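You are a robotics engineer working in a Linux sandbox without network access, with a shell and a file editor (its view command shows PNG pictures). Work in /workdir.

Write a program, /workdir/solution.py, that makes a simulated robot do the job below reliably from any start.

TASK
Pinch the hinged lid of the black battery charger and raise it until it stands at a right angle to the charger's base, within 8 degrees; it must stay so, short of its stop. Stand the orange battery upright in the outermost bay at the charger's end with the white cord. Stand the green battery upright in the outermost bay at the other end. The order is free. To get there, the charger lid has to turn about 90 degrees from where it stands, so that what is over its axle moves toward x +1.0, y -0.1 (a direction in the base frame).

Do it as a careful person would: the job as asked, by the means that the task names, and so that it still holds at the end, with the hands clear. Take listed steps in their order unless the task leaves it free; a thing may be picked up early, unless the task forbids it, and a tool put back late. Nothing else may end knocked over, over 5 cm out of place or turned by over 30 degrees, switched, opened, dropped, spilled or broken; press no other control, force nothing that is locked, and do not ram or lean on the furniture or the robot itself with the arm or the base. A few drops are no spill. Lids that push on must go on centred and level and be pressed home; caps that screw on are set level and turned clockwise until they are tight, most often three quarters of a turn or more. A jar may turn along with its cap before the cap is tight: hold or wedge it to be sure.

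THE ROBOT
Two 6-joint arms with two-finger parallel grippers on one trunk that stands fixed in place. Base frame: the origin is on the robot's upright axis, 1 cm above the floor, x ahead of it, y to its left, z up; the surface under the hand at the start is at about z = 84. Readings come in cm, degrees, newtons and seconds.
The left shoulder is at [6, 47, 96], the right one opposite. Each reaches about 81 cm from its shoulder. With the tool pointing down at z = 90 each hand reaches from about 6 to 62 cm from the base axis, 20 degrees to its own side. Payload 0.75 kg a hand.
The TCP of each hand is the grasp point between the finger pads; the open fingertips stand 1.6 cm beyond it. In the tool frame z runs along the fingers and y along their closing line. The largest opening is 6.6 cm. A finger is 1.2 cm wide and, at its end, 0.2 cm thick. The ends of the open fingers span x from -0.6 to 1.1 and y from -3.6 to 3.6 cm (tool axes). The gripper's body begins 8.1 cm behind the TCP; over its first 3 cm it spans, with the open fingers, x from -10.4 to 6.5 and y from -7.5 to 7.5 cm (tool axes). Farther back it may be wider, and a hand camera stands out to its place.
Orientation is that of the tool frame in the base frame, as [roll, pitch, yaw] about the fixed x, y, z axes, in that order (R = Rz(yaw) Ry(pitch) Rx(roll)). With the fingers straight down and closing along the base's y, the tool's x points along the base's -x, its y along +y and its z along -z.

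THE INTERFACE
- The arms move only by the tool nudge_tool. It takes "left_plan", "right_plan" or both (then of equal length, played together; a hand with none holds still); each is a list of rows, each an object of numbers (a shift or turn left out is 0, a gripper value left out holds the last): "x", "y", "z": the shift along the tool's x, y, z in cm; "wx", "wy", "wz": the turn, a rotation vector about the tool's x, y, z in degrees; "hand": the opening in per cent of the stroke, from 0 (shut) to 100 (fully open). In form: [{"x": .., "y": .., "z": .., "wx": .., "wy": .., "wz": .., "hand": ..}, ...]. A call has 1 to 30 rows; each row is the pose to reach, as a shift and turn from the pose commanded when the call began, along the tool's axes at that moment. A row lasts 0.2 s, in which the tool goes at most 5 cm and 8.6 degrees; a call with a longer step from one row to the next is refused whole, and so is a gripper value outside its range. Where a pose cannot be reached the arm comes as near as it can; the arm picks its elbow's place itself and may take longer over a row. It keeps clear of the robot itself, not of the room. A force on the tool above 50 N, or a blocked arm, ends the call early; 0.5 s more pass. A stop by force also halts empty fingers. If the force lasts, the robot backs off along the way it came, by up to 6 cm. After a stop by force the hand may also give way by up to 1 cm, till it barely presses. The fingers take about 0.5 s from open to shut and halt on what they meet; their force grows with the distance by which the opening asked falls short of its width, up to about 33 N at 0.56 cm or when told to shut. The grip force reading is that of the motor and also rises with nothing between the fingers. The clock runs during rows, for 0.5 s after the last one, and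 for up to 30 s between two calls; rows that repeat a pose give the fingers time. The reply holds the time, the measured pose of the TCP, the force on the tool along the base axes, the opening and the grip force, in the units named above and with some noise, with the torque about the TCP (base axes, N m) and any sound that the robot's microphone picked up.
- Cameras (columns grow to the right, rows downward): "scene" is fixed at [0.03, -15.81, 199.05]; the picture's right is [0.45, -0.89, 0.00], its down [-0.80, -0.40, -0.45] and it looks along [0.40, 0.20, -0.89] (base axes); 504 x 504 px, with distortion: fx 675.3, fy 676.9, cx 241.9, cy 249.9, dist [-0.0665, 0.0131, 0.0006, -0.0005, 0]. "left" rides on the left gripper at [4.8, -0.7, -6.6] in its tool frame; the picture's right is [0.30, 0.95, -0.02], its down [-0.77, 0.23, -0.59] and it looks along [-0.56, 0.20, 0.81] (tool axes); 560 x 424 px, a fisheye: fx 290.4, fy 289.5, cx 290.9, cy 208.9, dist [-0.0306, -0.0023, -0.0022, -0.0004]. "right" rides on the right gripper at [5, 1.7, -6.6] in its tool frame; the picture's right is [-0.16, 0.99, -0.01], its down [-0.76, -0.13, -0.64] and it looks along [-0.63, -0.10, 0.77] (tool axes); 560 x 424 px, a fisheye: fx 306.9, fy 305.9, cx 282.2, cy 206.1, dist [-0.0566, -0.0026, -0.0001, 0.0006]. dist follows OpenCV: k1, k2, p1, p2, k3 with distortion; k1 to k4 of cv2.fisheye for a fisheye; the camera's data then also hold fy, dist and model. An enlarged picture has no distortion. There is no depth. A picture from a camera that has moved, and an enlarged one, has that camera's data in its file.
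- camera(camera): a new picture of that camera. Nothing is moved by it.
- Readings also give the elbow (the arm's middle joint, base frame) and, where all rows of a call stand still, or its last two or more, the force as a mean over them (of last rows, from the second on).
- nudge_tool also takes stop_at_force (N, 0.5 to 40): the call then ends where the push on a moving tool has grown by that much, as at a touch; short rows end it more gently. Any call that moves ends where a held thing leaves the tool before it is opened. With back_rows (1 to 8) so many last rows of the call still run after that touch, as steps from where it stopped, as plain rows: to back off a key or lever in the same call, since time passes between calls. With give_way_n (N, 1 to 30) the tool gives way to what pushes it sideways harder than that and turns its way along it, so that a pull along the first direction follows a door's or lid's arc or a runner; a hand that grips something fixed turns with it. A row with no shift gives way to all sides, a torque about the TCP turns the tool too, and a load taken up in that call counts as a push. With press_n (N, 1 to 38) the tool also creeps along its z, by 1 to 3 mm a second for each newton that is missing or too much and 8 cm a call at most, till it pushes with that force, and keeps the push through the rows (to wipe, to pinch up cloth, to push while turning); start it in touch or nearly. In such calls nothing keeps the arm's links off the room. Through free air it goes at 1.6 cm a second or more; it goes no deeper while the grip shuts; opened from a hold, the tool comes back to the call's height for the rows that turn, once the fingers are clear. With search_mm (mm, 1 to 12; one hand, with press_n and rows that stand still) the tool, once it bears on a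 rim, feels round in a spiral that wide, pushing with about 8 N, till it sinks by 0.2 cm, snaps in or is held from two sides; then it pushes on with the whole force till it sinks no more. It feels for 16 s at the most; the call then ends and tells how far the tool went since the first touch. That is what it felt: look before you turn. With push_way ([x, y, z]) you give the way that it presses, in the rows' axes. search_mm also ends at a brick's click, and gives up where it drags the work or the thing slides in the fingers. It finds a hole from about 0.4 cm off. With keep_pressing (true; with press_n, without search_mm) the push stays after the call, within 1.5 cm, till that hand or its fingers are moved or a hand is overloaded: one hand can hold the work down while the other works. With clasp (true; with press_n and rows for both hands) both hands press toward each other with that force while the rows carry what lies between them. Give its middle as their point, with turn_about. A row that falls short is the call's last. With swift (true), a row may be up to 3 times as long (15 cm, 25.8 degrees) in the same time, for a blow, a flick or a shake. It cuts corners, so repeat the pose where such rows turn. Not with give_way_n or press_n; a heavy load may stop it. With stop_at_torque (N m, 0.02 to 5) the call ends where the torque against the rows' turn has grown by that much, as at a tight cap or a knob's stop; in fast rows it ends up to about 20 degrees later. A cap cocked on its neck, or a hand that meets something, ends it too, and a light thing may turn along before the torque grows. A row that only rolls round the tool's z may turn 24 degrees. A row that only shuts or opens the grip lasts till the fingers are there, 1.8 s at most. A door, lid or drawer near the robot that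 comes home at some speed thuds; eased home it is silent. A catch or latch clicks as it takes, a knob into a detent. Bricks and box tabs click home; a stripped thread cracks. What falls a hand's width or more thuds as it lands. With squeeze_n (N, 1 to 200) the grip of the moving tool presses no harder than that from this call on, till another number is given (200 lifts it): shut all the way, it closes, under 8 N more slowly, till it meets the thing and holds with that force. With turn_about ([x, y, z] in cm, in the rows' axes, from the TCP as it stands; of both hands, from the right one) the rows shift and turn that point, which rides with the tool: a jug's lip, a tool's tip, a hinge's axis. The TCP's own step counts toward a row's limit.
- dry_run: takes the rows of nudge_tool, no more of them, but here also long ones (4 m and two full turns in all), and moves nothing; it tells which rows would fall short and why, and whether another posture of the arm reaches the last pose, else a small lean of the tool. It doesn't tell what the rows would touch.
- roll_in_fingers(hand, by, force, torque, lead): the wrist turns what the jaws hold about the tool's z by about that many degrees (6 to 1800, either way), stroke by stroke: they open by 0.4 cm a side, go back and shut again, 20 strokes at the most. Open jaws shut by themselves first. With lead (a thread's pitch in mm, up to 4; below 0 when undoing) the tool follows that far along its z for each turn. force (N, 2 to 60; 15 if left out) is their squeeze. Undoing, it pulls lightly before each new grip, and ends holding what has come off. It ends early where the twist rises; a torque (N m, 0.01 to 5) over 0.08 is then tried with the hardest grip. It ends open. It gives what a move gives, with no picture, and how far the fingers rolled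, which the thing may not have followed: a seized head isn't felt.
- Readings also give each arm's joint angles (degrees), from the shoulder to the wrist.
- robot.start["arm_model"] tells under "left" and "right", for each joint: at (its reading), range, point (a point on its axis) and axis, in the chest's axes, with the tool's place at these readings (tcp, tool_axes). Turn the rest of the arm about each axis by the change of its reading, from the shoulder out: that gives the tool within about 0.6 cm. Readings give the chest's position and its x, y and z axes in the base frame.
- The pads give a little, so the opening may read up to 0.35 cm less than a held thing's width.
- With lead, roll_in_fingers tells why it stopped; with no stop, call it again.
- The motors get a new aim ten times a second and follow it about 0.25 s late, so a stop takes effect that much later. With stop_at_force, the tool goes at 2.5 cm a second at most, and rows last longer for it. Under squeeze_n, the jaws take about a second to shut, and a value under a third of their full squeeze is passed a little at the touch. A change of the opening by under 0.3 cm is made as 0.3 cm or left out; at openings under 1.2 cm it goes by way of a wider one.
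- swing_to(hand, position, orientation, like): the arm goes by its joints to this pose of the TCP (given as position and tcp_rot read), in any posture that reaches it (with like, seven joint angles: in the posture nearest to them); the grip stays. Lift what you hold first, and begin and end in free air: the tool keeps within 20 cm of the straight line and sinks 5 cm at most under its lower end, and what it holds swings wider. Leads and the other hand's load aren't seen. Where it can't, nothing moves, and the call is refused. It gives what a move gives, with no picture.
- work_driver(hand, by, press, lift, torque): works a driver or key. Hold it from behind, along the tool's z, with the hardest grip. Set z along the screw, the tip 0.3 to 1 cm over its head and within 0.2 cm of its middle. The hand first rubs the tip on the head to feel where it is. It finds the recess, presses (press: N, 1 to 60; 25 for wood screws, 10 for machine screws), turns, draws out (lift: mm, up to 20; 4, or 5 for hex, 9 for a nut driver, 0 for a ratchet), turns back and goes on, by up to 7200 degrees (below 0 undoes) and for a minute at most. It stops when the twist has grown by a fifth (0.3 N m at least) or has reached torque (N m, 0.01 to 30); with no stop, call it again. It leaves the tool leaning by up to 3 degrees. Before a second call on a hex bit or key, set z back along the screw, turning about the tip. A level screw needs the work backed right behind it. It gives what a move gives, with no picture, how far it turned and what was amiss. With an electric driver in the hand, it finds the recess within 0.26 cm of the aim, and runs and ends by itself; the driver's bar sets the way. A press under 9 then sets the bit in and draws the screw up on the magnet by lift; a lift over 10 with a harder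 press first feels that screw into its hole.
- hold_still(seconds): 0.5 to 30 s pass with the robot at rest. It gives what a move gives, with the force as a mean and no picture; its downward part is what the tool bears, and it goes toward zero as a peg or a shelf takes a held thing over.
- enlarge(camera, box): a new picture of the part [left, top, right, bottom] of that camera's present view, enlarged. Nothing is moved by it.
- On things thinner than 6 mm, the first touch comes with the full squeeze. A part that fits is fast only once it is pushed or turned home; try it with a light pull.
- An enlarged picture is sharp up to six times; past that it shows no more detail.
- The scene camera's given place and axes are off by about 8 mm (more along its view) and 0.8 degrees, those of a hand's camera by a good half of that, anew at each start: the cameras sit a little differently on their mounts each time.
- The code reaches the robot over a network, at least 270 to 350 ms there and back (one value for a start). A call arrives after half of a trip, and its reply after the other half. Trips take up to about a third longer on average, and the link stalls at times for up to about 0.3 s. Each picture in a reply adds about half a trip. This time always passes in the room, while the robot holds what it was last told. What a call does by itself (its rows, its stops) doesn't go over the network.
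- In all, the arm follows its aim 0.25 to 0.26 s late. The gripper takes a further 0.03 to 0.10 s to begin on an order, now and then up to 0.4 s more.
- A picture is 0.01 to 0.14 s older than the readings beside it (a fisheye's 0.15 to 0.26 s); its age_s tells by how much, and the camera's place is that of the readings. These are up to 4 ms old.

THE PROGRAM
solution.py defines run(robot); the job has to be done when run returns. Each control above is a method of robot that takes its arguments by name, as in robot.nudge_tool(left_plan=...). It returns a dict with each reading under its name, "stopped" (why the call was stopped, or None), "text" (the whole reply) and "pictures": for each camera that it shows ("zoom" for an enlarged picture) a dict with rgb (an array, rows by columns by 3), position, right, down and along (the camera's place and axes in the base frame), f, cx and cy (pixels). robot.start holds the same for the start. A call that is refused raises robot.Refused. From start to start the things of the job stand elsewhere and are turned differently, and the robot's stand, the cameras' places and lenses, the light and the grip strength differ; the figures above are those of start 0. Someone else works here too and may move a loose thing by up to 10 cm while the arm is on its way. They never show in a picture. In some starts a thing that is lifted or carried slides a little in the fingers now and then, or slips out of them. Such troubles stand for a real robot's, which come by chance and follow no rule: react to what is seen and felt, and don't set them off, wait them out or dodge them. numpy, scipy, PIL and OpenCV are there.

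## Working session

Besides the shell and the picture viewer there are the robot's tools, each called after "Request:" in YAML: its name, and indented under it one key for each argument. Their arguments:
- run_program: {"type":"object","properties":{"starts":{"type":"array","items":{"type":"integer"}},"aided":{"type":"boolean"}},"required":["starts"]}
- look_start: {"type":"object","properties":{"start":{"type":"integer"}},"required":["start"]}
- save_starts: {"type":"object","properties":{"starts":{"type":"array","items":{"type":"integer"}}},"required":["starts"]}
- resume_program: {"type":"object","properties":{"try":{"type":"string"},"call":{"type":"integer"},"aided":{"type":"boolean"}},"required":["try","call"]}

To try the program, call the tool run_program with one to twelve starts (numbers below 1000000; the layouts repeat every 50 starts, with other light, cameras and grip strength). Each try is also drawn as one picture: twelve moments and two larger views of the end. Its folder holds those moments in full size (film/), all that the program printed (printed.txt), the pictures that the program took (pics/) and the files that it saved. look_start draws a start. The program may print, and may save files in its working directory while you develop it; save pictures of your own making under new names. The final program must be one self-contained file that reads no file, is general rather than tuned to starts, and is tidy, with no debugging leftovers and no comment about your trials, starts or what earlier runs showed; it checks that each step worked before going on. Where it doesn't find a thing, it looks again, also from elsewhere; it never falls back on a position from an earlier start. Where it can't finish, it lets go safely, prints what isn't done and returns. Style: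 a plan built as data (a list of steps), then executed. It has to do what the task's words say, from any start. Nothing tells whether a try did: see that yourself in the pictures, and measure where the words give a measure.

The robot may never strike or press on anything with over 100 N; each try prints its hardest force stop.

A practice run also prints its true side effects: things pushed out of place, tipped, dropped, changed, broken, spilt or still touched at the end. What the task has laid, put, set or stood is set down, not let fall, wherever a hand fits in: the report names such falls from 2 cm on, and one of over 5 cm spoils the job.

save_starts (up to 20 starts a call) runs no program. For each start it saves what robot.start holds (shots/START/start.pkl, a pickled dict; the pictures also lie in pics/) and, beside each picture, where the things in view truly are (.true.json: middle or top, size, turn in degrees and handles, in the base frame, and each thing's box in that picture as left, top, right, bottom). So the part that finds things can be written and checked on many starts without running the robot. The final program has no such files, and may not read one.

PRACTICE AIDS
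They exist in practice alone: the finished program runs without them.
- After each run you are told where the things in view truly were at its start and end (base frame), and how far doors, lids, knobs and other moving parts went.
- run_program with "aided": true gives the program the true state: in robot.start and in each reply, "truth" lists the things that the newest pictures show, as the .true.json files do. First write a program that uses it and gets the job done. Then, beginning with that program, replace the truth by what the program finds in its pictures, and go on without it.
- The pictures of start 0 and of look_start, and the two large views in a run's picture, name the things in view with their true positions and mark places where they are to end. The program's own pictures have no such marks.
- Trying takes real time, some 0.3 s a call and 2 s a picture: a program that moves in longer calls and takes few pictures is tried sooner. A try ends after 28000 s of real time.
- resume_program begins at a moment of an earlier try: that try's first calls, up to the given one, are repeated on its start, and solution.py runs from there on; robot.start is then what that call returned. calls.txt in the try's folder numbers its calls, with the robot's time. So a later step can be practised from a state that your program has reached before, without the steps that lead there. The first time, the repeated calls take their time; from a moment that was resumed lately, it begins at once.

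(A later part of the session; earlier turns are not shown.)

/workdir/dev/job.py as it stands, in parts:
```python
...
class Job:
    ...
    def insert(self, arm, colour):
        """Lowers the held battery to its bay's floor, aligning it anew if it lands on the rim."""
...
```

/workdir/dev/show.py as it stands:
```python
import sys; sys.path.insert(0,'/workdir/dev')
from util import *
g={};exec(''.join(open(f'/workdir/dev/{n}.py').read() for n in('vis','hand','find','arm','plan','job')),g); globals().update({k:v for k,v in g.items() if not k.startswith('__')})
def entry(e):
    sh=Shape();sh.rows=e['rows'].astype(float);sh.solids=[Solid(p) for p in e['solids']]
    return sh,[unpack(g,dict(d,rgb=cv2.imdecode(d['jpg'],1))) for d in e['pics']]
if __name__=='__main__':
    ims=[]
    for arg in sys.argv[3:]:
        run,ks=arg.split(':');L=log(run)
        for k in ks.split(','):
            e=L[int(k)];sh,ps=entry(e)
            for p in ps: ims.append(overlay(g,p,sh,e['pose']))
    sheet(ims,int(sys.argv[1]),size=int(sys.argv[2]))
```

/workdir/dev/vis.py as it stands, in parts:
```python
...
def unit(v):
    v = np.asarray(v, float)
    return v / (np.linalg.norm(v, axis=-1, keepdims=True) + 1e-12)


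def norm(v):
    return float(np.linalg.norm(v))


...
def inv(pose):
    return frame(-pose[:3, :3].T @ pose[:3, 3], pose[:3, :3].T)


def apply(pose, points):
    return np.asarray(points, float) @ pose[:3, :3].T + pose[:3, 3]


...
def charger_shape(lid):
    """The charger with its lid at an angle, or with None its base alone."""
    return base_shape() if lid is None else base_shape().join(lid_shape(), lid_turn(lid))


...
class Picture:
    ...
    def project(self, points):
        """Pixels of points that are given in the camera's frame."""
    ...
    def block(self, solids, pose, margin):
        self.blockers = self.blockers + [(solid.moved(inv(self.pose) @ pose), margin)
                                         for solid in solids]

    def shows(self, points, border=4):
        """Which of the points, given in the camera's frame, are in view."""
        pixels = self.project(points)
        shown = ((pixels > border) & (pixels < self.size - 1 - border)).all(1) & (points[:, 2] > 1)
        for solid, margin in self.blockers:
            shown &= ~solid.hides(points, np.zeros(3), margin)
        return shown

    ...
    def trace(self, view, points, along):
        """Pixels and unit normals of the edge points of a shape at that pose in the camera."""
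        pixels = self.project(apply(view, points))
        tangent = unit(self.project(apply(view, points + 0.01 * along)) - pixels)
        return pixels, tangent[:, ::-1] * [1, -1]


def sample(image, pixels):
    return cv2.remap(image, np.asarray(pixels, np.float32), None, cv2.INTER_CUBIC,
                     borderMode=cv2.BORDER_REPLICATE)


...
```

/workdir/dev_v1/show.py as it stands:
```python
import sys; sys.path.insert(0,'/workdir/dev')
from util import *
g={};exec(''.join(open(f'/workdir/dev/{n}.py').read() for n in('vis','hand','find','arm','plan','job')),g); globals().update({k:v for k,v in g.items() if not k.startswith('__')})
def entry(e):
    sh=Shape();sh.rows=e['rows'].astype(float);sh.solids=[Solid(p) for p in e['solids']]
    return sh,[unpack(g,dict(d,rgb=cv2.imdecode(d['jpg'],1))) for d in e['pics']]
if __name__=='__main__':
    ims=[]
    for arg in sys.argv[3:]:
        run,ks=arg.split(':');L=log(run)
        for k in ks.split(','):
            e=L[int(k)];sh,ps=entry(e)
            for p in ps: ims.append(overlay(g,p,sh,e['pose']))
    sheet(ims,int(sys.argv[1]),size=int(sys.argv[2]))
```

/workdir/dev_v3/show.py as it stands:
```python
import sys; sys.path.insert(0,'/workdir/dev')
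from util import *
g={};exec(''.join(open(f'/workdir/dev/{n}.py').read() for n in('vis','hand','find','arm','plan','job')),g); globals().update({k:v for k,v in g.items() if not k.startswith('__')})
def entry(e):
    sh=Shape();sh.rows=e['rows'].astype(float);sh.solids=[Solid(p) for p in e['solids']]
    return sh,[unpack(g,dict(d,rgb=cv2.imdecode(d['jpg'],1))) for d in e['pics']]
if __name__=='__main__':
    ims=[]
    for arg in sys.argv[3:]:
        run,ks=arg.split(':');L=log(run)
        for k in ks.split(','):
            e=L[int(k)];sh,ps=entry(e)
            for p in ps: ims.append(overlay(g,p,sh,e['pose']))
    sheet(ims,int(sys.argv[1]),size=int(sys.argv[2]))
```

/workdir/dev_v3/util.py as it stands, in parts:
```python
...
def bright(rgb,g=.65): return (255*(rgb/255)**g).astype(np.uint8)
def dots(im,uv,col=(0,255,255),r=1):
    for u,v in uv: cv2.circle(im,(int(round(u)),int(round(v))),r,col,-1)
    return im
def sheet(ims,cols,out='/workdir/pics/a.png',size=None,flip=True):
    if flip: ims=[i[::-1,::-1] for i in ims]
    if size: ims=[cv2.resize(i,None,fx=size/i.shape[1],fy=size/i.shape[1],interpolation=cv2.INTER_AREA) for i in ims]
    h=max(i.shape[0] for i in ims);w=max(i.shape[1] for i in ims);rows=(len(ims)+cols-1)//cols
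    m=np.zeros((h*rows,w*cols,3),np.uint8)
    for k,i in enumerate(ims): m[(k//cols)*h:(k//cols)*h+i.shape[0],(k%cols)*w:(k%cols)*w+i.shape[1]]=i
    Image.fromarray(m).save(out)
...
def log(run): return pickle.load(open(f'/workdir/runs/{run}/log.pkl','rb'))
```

View /workdir/runs/019_start999920/film.png

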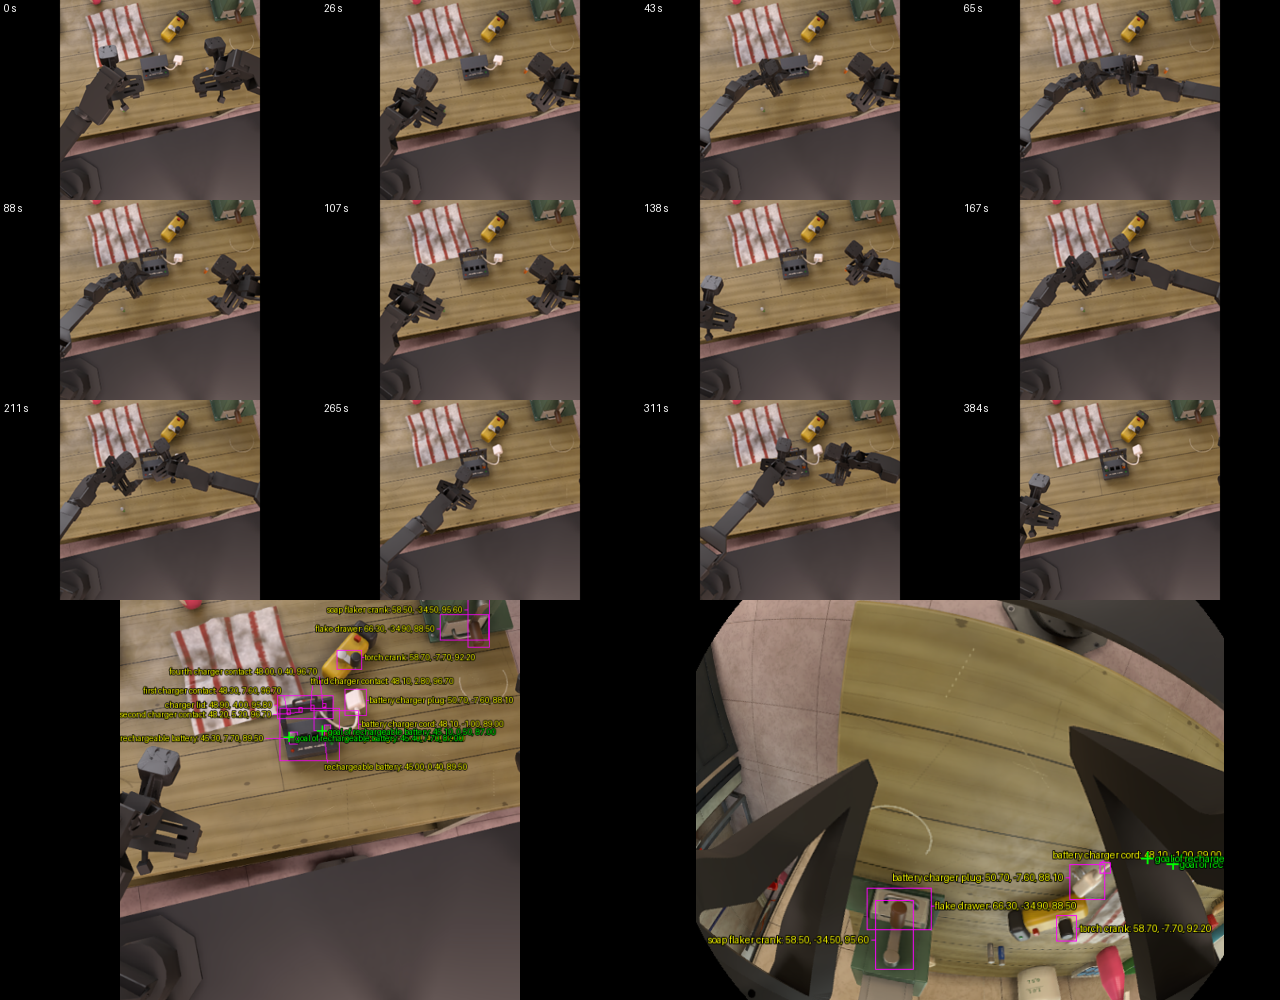

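```bash
cd /workdir && cat dev/util.py | head -40; python3 - <<'EOF'
import cv2,numpy as np
d='runs/019_start999920/pics/'
ns=['067','069','094','095','100','101','106','107','136','137','140','141','148','149']
ims=[]
for n in ns:
    im=cv2.imread(d+n+'_zoom.png');im=cv2.resize(im,(380,380));cv2.putText(im,n,(5,20),0,0.7,(0,255,255),2);ims.append(im)
while len(ims)%4: ims.append(ims[0]*0)
cv2.imwrite('pics/a.png',np.vstack([np.hstack(ims[i:i+4]) for i in range(0,len(ims),4)]))
EOF
```

```text
import json,pickle,numpy as np,cv2
from PIL import Image
np.set_printoptions(precision=2, suppress=True, linewidth=170)
def load(f):
    d=json.load(open(f[:-4]+'.json')); d={k:(np.array(v) if isinstance(v,list) else v) for k,v in d.items()}
    d['rgb']=np.array(Image.open(f).convert('RGB')); return d
def start(s): return pickle.load(open(f'/workdir/shots/{s}/start.pkl','rb'))
def bright(rgb,g=.65): return (255*(rgb/255)**g).astype(np.uint8)
def dots(im,uv,col=(0,255,255),r=1):
    for u,v in uv: cv2.circle(im,(int(round(u)),int(round(v))),r,col,-1)
    return im
def sheet(ims,cols,out='/workdir/pics/a.png',size=None,flip=True):
    if flip: ims=[i[::-1,::-1] for i in ims]
    if size: ims=[cv2.resize(i,None,fx=size/i.shape[1],fy=size/i.shape[1],interpolation=cv2.INTER_AREA) for i in ims]
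    h=max(i.shape[0] for i in ims);w=max(i.shape[1] for i in ims);rows=(len(ims)+cols-1)//cols
    m=np.zeros((h*rows,w*cols,3),np.uint8)
    for k,i in enumerate(ims): m[(k//cols)*h:(k//cols)*h+i.shape[0],(k%cols)*w:(k%cols)*w+i.shape[1]]=i
    Image.fromarray(m).save(out)
def lib():
    g={}
    exec(open('/workdir/solution.py').read(),g); return g
def unpack(g,d):
    p=g['Picture'](d); p.blockers=[(g['Solid'](a),m) for a,m in d.get('blockers',[])]; return p
def overlay(g,p,shape,pose,im=None,col=(0,255,255)):
    im=bright(p.rgb).copy() if im is None else im
    rel=g['inv'](p.pose)@pose
    pt,_,_=g['visible_outline'](p,shape,rel)
    return dots(im,p.project(g['apply'](rel,pt)),col)
def log(run): return pickle.load(open(f'/workdir/runs/{run}/log.pkl','rb'))
```

View /workdir/pics/a.png

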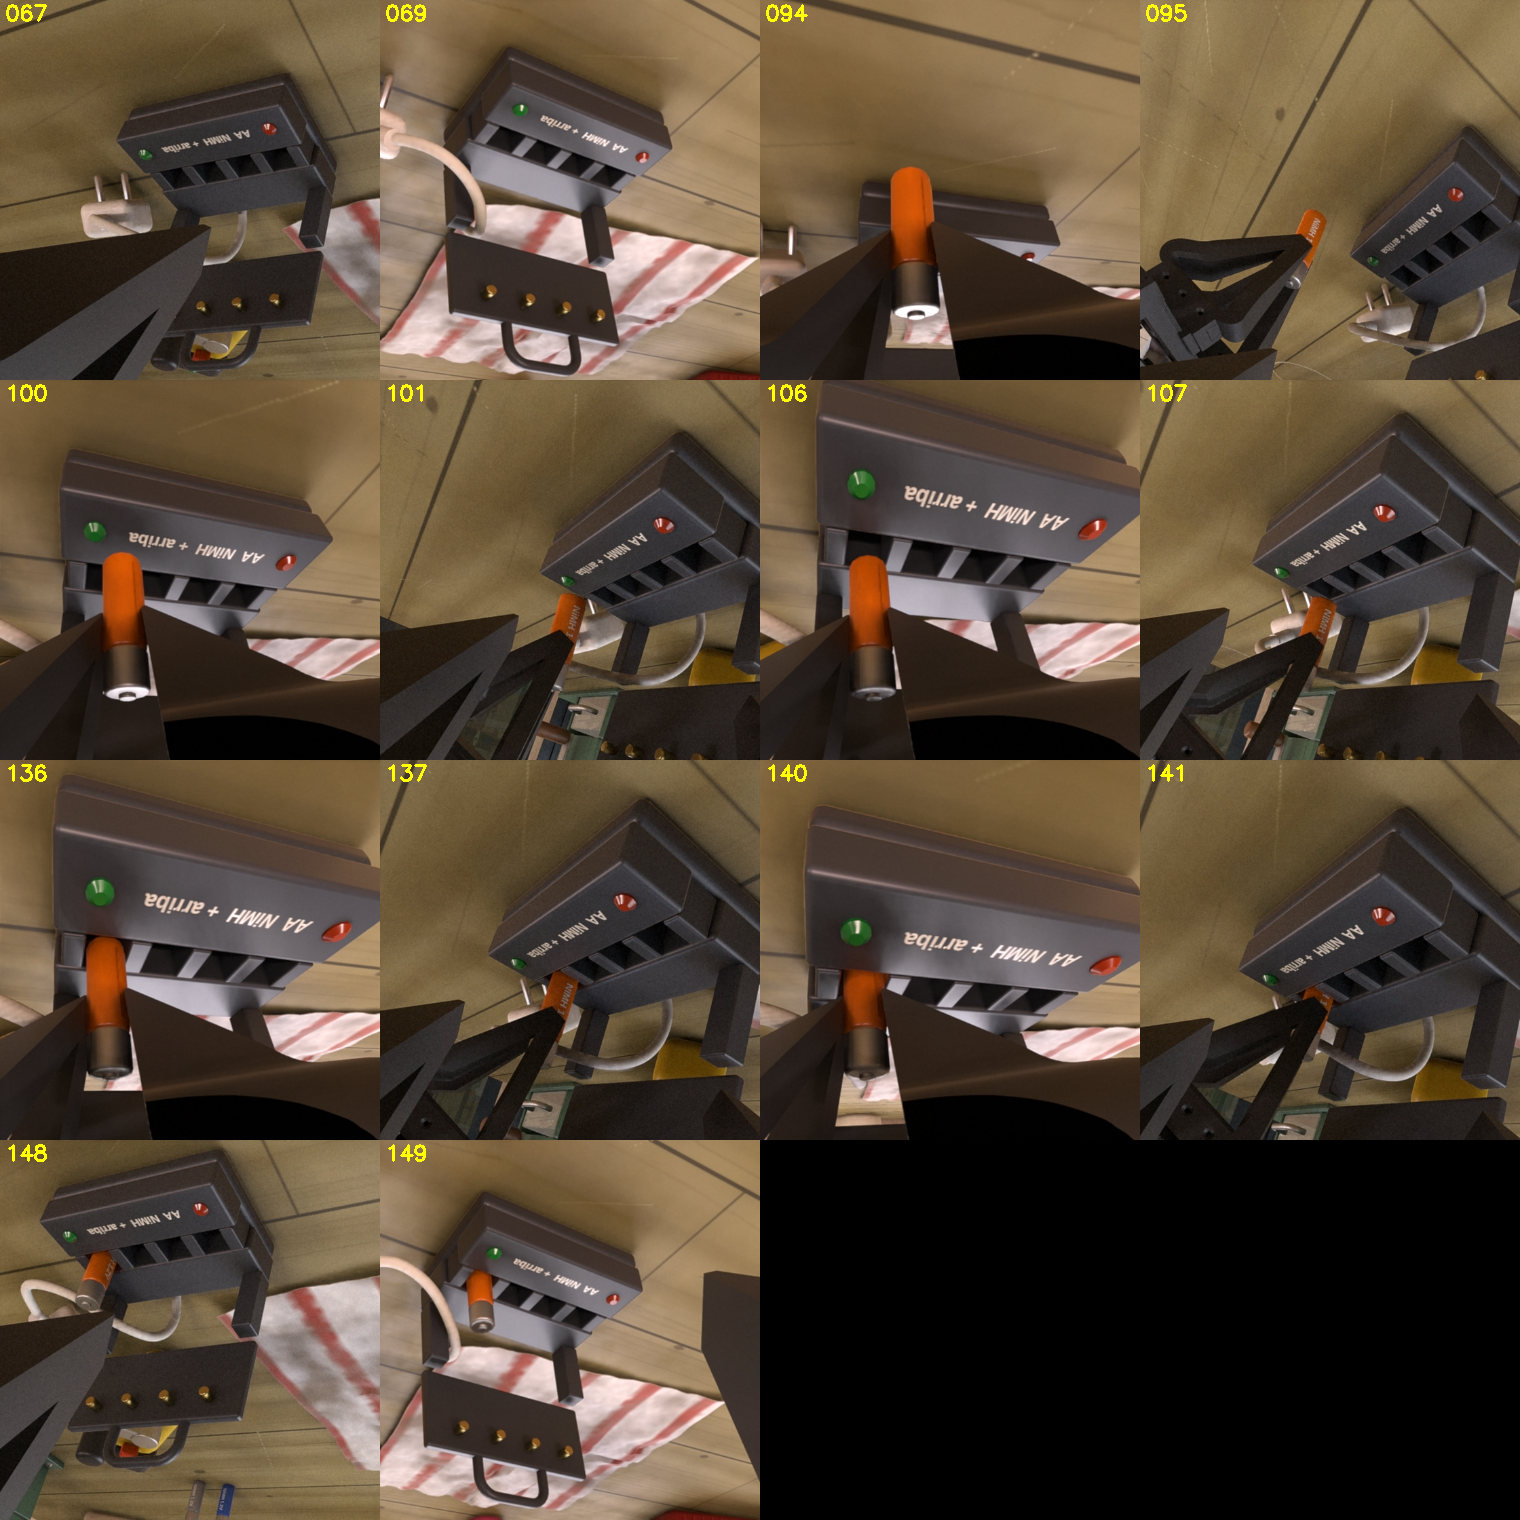

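```bash
cd /workdir && python3 - <<'EOF'
import cv2,numpy as np
d='runs/019_start999920/'
ims=[]
for n in ['00_0s','06_138s','07_167s','08_211s','09_265s','11_384s']:
    im=cv2.imread(d+'film/'+n+'.png');print(im.shape)
    h,w=im.shape[:2]
    c=im[int(h*.18):int(h*.48),int(w*.36):int(w*.66)]
    c=cv2.resize(c,(450,450),interpolation=cv2.INTER_CUBIC);cv2.putText(c,n,(5,20),0,0.7,(0,255,255),2);ims.append(c)
for n in ['010_zoom','011_zoom','014_right','072_right','152_left','173_zoom']:
    im=cv2.imread(d+'pics/'+n+'.png')[::-1,::-1];im=cv2.resize(im,(450,450));cv2.putText(im,n,(5,20),0,0.7,(0,255,255),2);ims.append(im)
cv2.imwrite('pics/a.png',np.vstack([np.hstack(ims[i:i+3]) for i in range(0,len(ims),3)]))
EOF
grep -v "fit#" runs/019_start999920/trace.txt | grep -E "PLAN|MEASURE|PICKED|SURVEY" | cut -c1-170
```

```text
(400, 640, 3)
(400, 640, 3)
(400, 640, 3)
(400, 640, 3)
(400, 640, 3)
(400, 640, 3)
SURVEY t 12.3 [45.22  4.74 86.09] yaw -0.5 lid 0.3 cord -1 [0.42 0.18]
SURVEY t 99.6 [45.68  4.45 85.78] yaw -1.9 lid 88.7 cord -1 [0.42 0.18]
PLAN right cost 1.43 1.44 True [ 0.37  0.33 -0.87] [-6.3 -3.6  4.2] [0. 0. 1.]
PICKED right 1.24 [ 45.  21. 105. -13.  25.  15.] [ 1.1  -0.61  0.02]
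 MEASURE t 148.8 orange h -0.02 miss [68.38 -0.8 ] mm tilt 2.0 held [0.02 0.03 0.68] [-0.5   0.01 -0.87] 1.24
 MEASURE t 160.2 orange h 1.32 miss [21.86 -3.87] mm tilt 3.6 held [-0.04  0.01  0.74] [-0.51  0.   -0.86] 1.24
 MEASURE t 169.5 orange h 0.66 miss [-0.5  0.4] mm tilt 0.7 held [0.02 0.02 0.71] [-0.51  0.   -0.86] 1.24
 MEASURE t 204.7 orange h -0.32 miss [0.22 0.03] mm tilt 1.1 held [0.01 0.06 0.73] [-0.51  0.02 -0.86] 1.24
 MEASURE t 210.9 orange h -1.76 miss [-1.05 -2.37] mm tilt 1.1 held [0.01 0.08 0.74] [-0.49  0.04 -0.87] 1.24
SURVEY t 226.0 [45.57  4.46 86.17] yaw -0.9 lid 88.5 orange[-0.03 -3.62  1.11] [-0.   -0.02  1.  ] cord -1 [0.42 0.18]
PLAN left cost 1.22 1.44 True [ 0.28 -0.41 -0.87] [-6.3  3.6  4.2] [ 0. -0.  1.]
PICKED left 1.24 [-38.   7. 123. -34.  25.  45.] [-1.04  0.09  0.06]
 MEASURE t 271.3 green h 0.99 miss [50.42 -5.42] mm tilt 2.3 held [0.25 0.03 0.41] [-0.51 -0.   -0.86] 1.24
 MEASURE t 282.3 green h 0.87 miss [21.27 -1.49] mm tilt 2.8 held [0.19 0.03 0.5 ] [-0.5  -0.01 -0.86] 1.24
 MEASURE t 314.9 green h 0.48 miss [ 1.32 -0.92] mm tilt 1.8 held [0.26 0.05 0.4 ] [-0.49  0.   -0.87] 1.24
 MEASURE t 324.1 green h 0.44 miss [-0.24  0.05] mm tilt 2.1 held [0.27 0.04 0.37] [-0.48 -0.   -0.88] 1.24
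 MEASURE t 352.2 green h -0.63 miss [0.25 0.29] mm tilt 1.9 held [0.24 0.04 0.44] [-0.49 -0.   -0.87] 1.24
 MEASURE t 358.6 green h -1.81 miss [-1.29  1.83] mm tilt 2.4 held [0.27 0.05 0.42] [-0.5   0.01 -0.87] 1.24
SURVEY t 373.2 [45.57  4.53 86.2 ] yaw -0.3 lid 88.5 orange[-0.04 -3.65  1.12] [-0.   -0.01  1.  ] green[-0.02  3.57  1.16] [0.   0.01 1.  ] cord -1 [0.42 0.18]
```

View /workdir/pics/a.png

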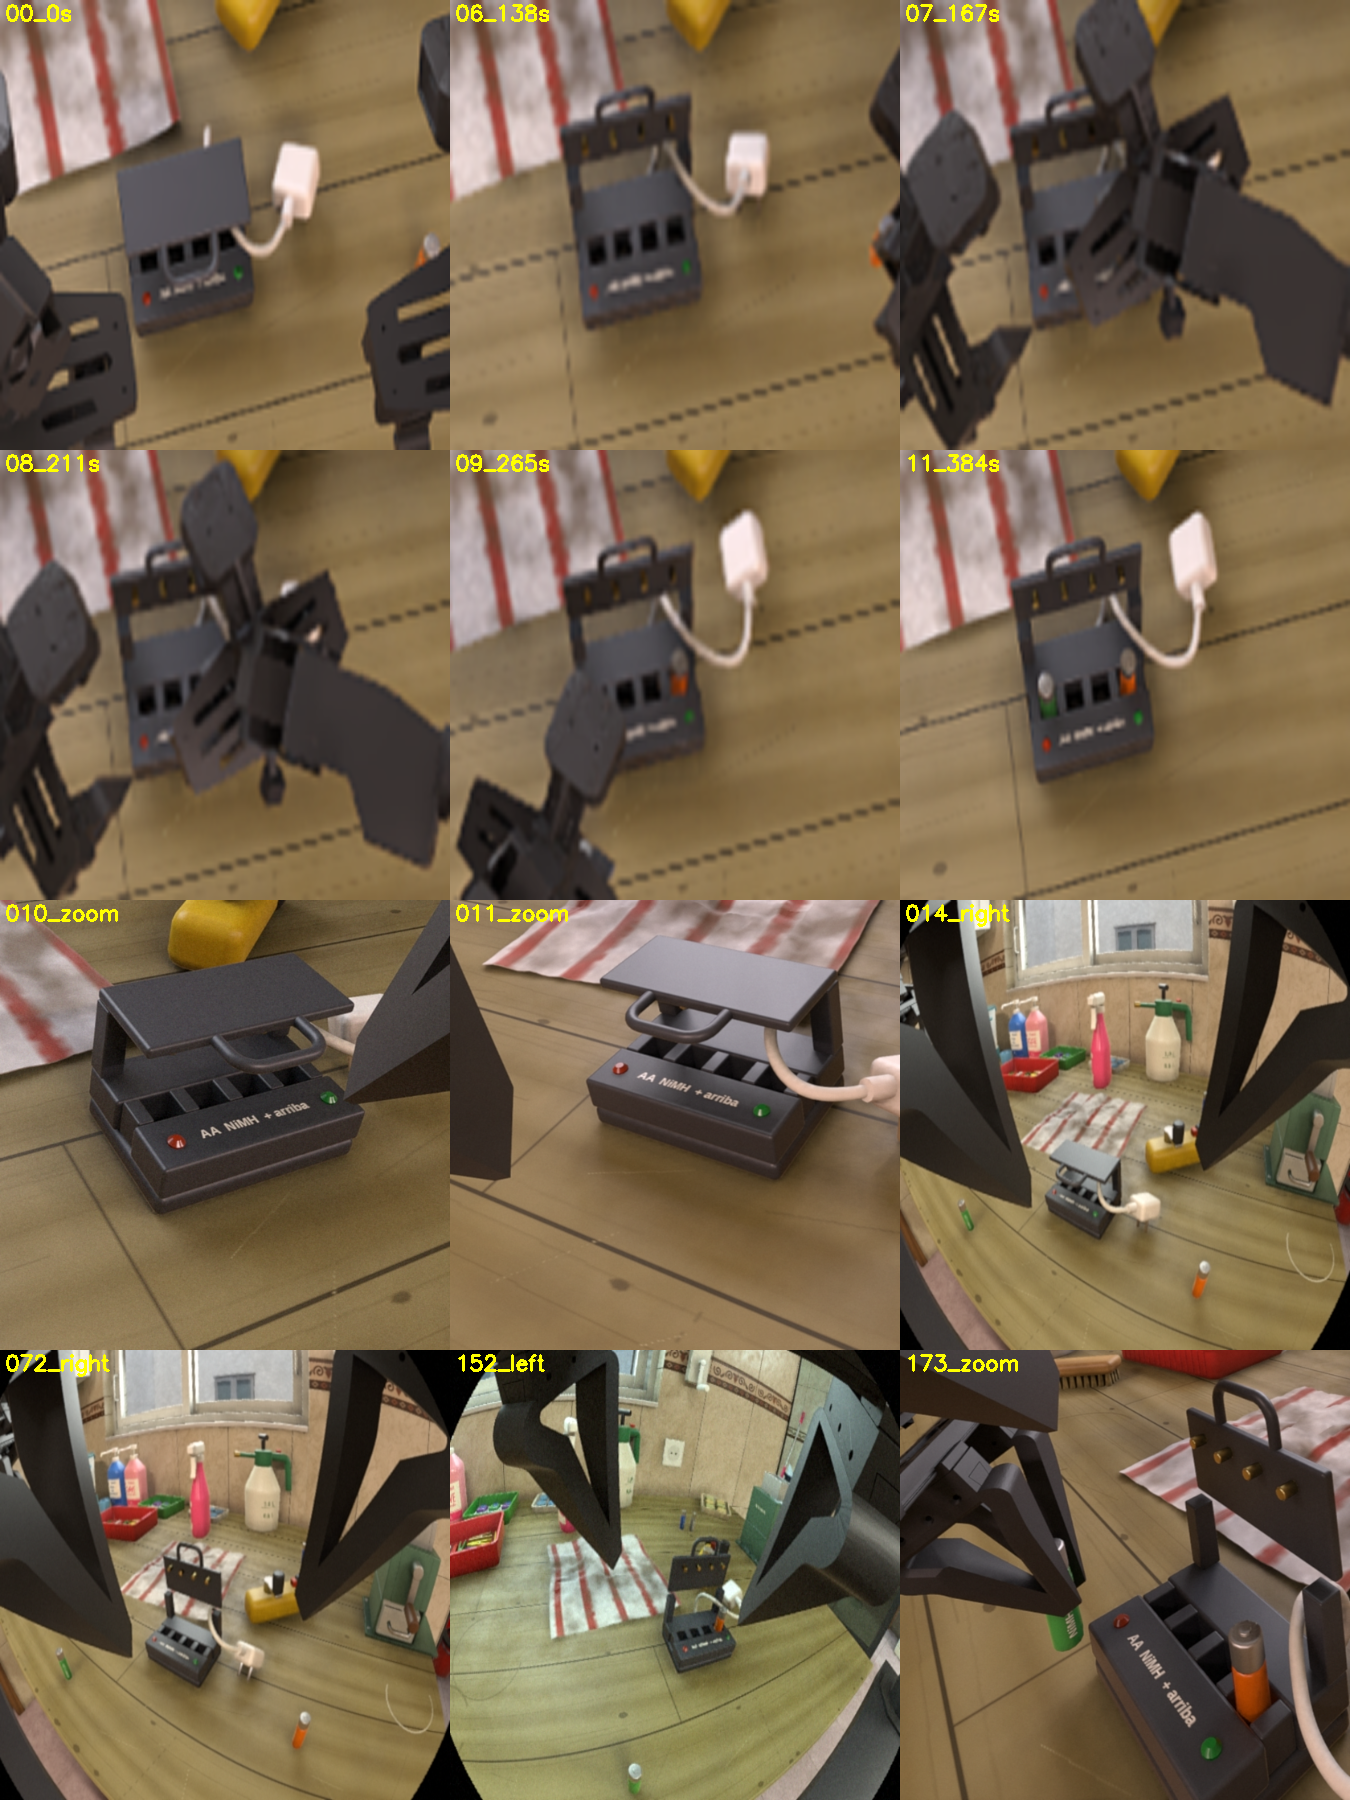

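```bash
cd /workdir && cat > dev/cord1.py <<'EOF'
import sys,glob; sys.path.insert(0,'/workdir/dev')
from show import *
ims=[]
for run in sorted(glob.glob('/workdir/runs/01[89]_*')):
    run=run.split('/')[-1]
    L=log(run)
    es=[e for e in L if e.get('arm')=='right' and e.get('lid',0)>70]
    e=es[0];sh,ps=entry(e);p=ps[0]
    c=p.project(apply(inv(p.pose)@e['pose'],[1,-5.5,4.5]))
    r=norm(p.project(apply(inv(p.pose)@e['pose'],[1,-5.5,4.5])+[5.5,0,0])-c)
    im=cv2.getRectSubPix(bright(p.rgb),(int(2*r),int(2*r)),tuple(map(float,c)))
    im=np.ascontiguousarray(cv2.resize(im,(250,250))[::-1,::-1]);cv2.putText(im,str(int(run.split('start')[1])%50),(5,20),0,0.7,(0,255,255),2)
    ims.append(im)
sheet(ims,6,flip=False)
EOF
python3 dev/cord1.py; for r in runs/01[89]_*; do echo $r $(grep PLAN $r/trace.txt | head -1); done
```

```text
runs/018_start10005 PLAN right cost 1.44 1.44 True [ 0.26 0.43 -0.87] [-6.3 -3.6 4.2] [ 0. -0. 1.]
runs/018_start1003 PLAN left cost 1.34 1.44 True [ 0.27 -0.42 -0.87] [-6.3 -3.6 4.2] [0. 0. 1.]
runs/018_start123457 PLAN left cost 1.44 1.44 True [ 0.23 -0.45 -0.87] [-6.3 -3.6 4.2] [ 0. -0. 1.]
runs/018_start152 PLAN right cost 1.47 1.44 True [ 0.26 0.43 -0.87] [-6.3 -3.6 4.2] [-0. -0. 1.]
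runs/018_start19 PLAN right cost 1.55 1.44 True [ 0.34 0.37 -0.87] [-6.3 -3.6 4.2] [-0. 0. 1.]
runs/018_start2554 PLAN right cost 1.37 1.44 True [ 0.36 0.35 -0.87] [-6.3 -3.6 4.2] [ 0. -0. 1.]
runs/018_start27 PLAN right cost 1.43 1.44 True [ 0.41 0.28 -0.87] [-6.3 -3.6 4.2] [0. 0. 1.]
runs/018_start33 PLAN left cost 1.45 1.44 True [ 0.26 -0.43 -0.87] [-6.3 -3.6 4.2] [0. 0. 1.]
runs/018_start39 PLAN right cost 1.41 1.44 True [ 0.37 0.34 -0.87] [-6.3 -3.6 4.2] [0. 0. 1.]
runs/018_start500008 PLAN right cost 1.43 1.44 True [ 0.43 0.25 -0.87] [-6.3 -3.6 4.2] [0. 0. 1.]
runs/018_start51 PLAN right cost 1.46 1.44 True [ 0.37 0.34 -0.87] [-6.3 -3.6 4.2] [ 0. -0. 1.]
runs/018_start77706 PLAN right cost 1.41 1.44 True [ 0.36 0.35 -0.87] [-6.3 -3.6 4.2] [-0. 0. 1.]
runs/019_start161812 PLAN right cost 1.39 1.44 True [ 0.11 0.49 -0.87] [-6.3 -3.6 4.2] [-0. -0. 1.]
runs/019_start271811 PLAN right cost 1.48 1.44 True [ 0.38 0.33 -0.87] [-6.3 -3.6 4.2] [-0. -0. 1.]
runs/019_start3018 PLAN left cost 1.33 1.44 True [ 0.25 -0.43 -0.87] [-6.3 -3.6 4.2] [-0. 0. 1.]
runs/019_start31410 PLAN right cost 1.36 1.44 True [ 0.21 0.45 -0.87] [-6.3 -3.6 4.2] [-0. 0. 1.]
runs/019_start4213 PLAN right cost 1.54 1.44 True [ 0.39 0.31 -0.87] [-6.3 -3.6 4.2] [0. 0. 1.]
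runs/019_start600019 PLAN right cost 1.54 1.44 True [ 0.34 0.36 -0.87] [-6.3 -3.6 4.2] [-0. -0. 1.]
runs/019_start65515 PLAN left cost 1.54 1.44 True [ 0.4 -0.47 -0.79] [-6.3 -3.6 4.2] [ 0. -0. 1.]
runs/019_start777717 PLAN right cost 1.40 1.44 True [ 0.38 0.32 -0.87] [-6.3 -3.6 4.2] [ 0. -0. 1.]
runs/019_start888814 PLAN right cost 1.44 1.44 True [ 0.43 0.25 -0.87] [-6.3 -3.6 4.2] [-0. 0. 1.]
runs/019_start90016 PLAN left cost 1.45 1.44 True [ 0.31 -0.53 -0.79] [-6.3 -3.6 4.2] [-0. 0. 1.]
runs/019_start999909 PLAN left cost 1.45 1.44 True [ 0.22 -0.45 -0.87] [-6.3 -3.6 4.2] [-0. -0. 1.]
runs/019_start999920 PLAN right cost 1.43 1.44 True [ 0.37 0.33 -0.87] [-6.3 -3.6 4.2] [0. 0. 1.]
```

View /workdir/pics/a.png

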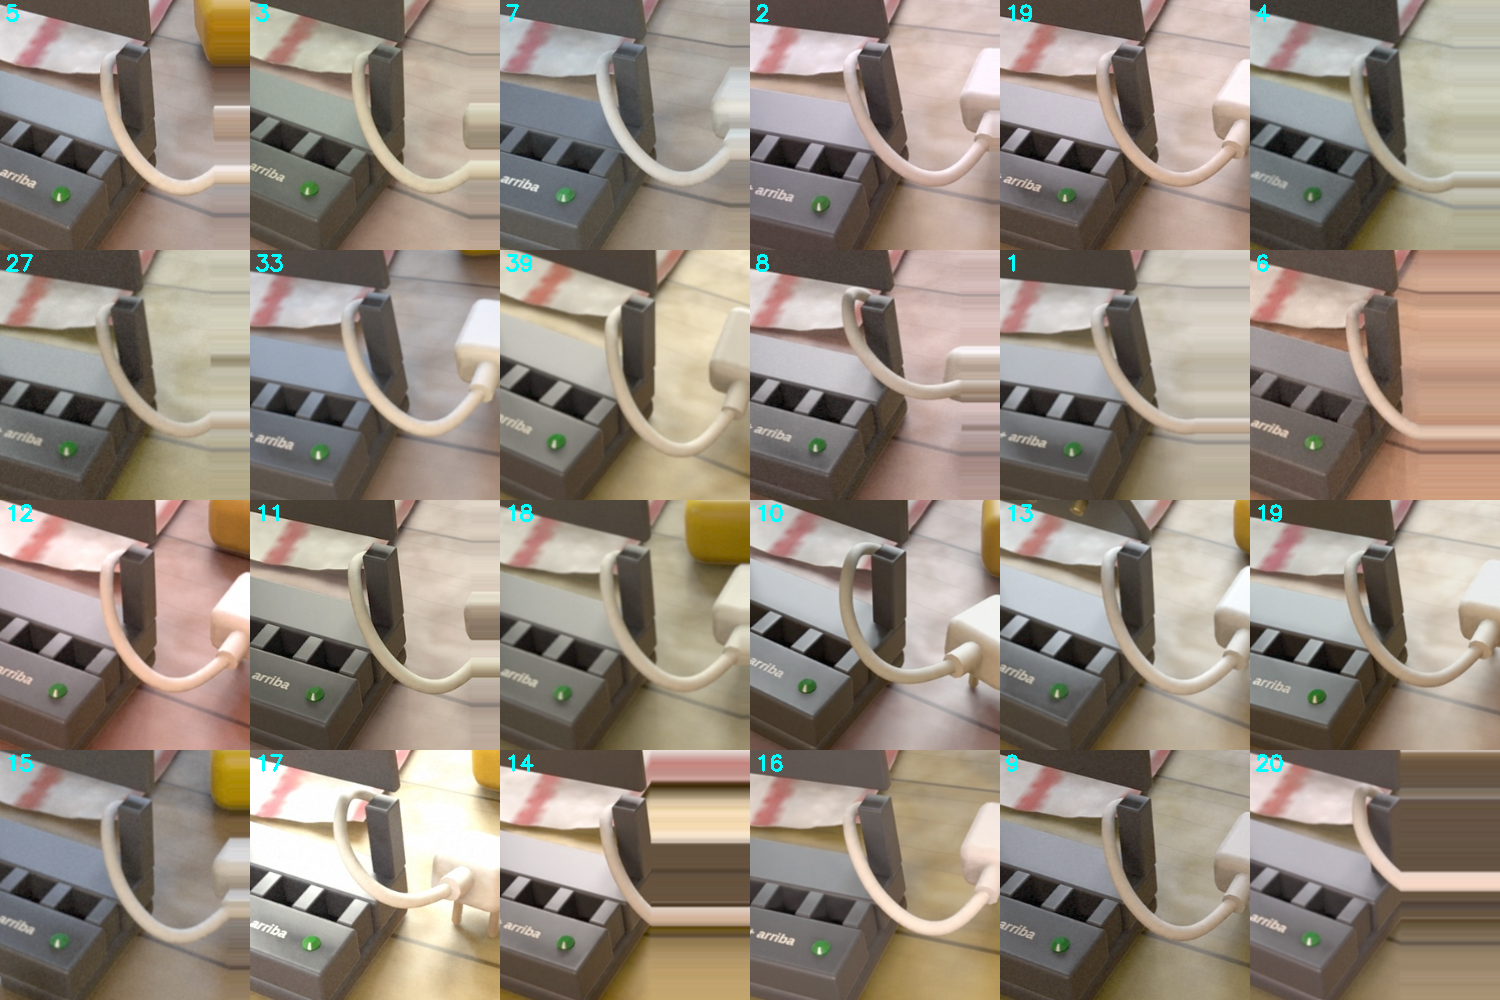

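```bash
cd /workdir && cat > dev/cord2.py <<'EOF'
import sys,glob; sys.path.insert(0,'/workdir/dev')
from show import *
from scipy.optimize import minimize
from scipy.interpolate import CubicSpline
ims=[];out={}
P0=np.array([[4.5,-2.5,5.0],[3.2,-3.8,6.0],[1.5,-5.2,5.8],[0.3,-7,5],[0.3,-8.5,4]])
for run in sys.argv[1:]:
    L=log(run)
    es=[e for e in L if e.get('arm') and e.get('lid',0)>70]
    es=es[:8]
    views=[]
    for e in es:
        sh,ps=entry(e);p=ps[0];p.block(charger_shape(e['lid']).solids,e['pose'],0.0)
        w=p.log[:,:,2];lo=np.percentile(w,60);hi=np.percentile(w,99.5)
        views.append((p,inv(p.pose)@e['pose']))
    def curve(P): return CubicSpline(np.linspace(0,1,5),P.reshape(5,3))(np.linspace(0,1,40))
    def score(P,blur):
        c=curve(P);t=unit(np.gradient(c,axis=0));s=0
        for k,(p,v) in enumerate(views):
            sh=p.shows(apply(v,c))
            if sh.sum()<2: continue
            pix,n=p.trace(v,c[sh],t[sh]);r=0.3*p.focal[0]/norm(apply(v,c[20]))
            im=B[k]
            f=lambda d: sample(im,(pix+d*r*n)[None])[0]
            mid=(f(0)+f(.5)+f(-.5))/3
            s+=np.tanh(3*(mid-np.maximum(f(1.6+blur),f(-1.6-blur)))).clip(0).sum()
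        return -s+0.3*((P-P0.ravel())**2).sum()+20*(np.diff(np.linalg.norm(np.diff(P.reshape(5,3),axis=0),axis=1))**2).sum()
    B=[cv2.GaussianBlur(p.log[:,:,2],(0,0),3) for p,v in views]
    rng=np.random.default_rng(0);P=P0.ravel();best=score(P,.5)
    for it in range(1500):
        s=0.5*(1-it/1500)+.03
        d=CubicSpline([0,2,4],rng.normal(size=(3,3)))(range(5)).ravel()*s*rng.random()+rng.normal(size=15)*s*.2
        v=score(P+d,.5)
        if v<best: best,P=v,P+d
    print(run,round(best),P.reshape(5,3).round(1).tolist());out[run]=curve(P)
    for p,v in [views[k] for k in (0,1,-3,-1)]:
        im=bright(p.rgb).copy();c=apply(v,curve(P));dots(im,p.project(c),(255,0,0),2);ims.append(im)
sheet(ims,8,size=230)
pickle.dump(out,open('/workdir/dev/cords.pkl','wb'))
EOF
time python3 dev/cord2.py 019_start999920 019_start777717 019_start31410 018_start500008 018_start27 018_start39 018_start152 019_start888814
```

```text
019_start999920 -85 [[4.8, -2.8, 3.5], [3.2, -3.3, 5.2], [1.6, -4.8, 6.1], [0.8, -6.7, 4.8], [0.4, -9.1, 4.1]]
019_start777717 -89 [[4.6, -1.7, 5.8], [3.2, -3.5, 6.2], [1.0, -4.5, 5.8], [-0.4, -6.1, 4.6], [-0.8, -8.6, 4.0]]
019_start31410 -154 [[3.8, -4.9, 5.4], [2.1, -4.4, 5.3], [0.7, -5.0, 5.7], [-0.5, -6.0, 5.0], [-1.2, -7.8, 4.8]]
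018_start500008 -85 [[3.4, -2.6, 5.3], [2.3, -4.0, 5.4], [0.9, -4.8, 5.9], [0.6, -6.1, 5.1], [1.1, -7.6, 4.5]]
018_start27 -116 [[4.3, -2.8, 5.7], [2.4, -3.5, 6.0], [0.9, -5.1, 5.5], [-0.5, -6.7, 4.6], [0.1, -8.4, 3.4]]
018_start39 -119 [[2.7, -3.4, 5.5], [1.0, -3.2, 5.9], [0.2, -4.6, 5.2], [0.3, -5.7, 3.9], [1.2, -6.8, 2.9]]
018_start152 -101 [[5.2, -2.8, 4.9], [3.2, -3.2, 5.8], [1.5, -4.7, 5.5], [0.9, -6.5, 4.1], [-0.0, -8.5, 3.4]]
019_start888814 -111 [[4.8, -1.8, 5.1], [3.2, -3.3, 5.7], [1.6, -4.9, 5.3], [-0.0, -6.6, 4.6], [-0.1, -8.7, 3.3]]
real	1m44.962s
user	3m25.886s
sys	0m0.189s
```

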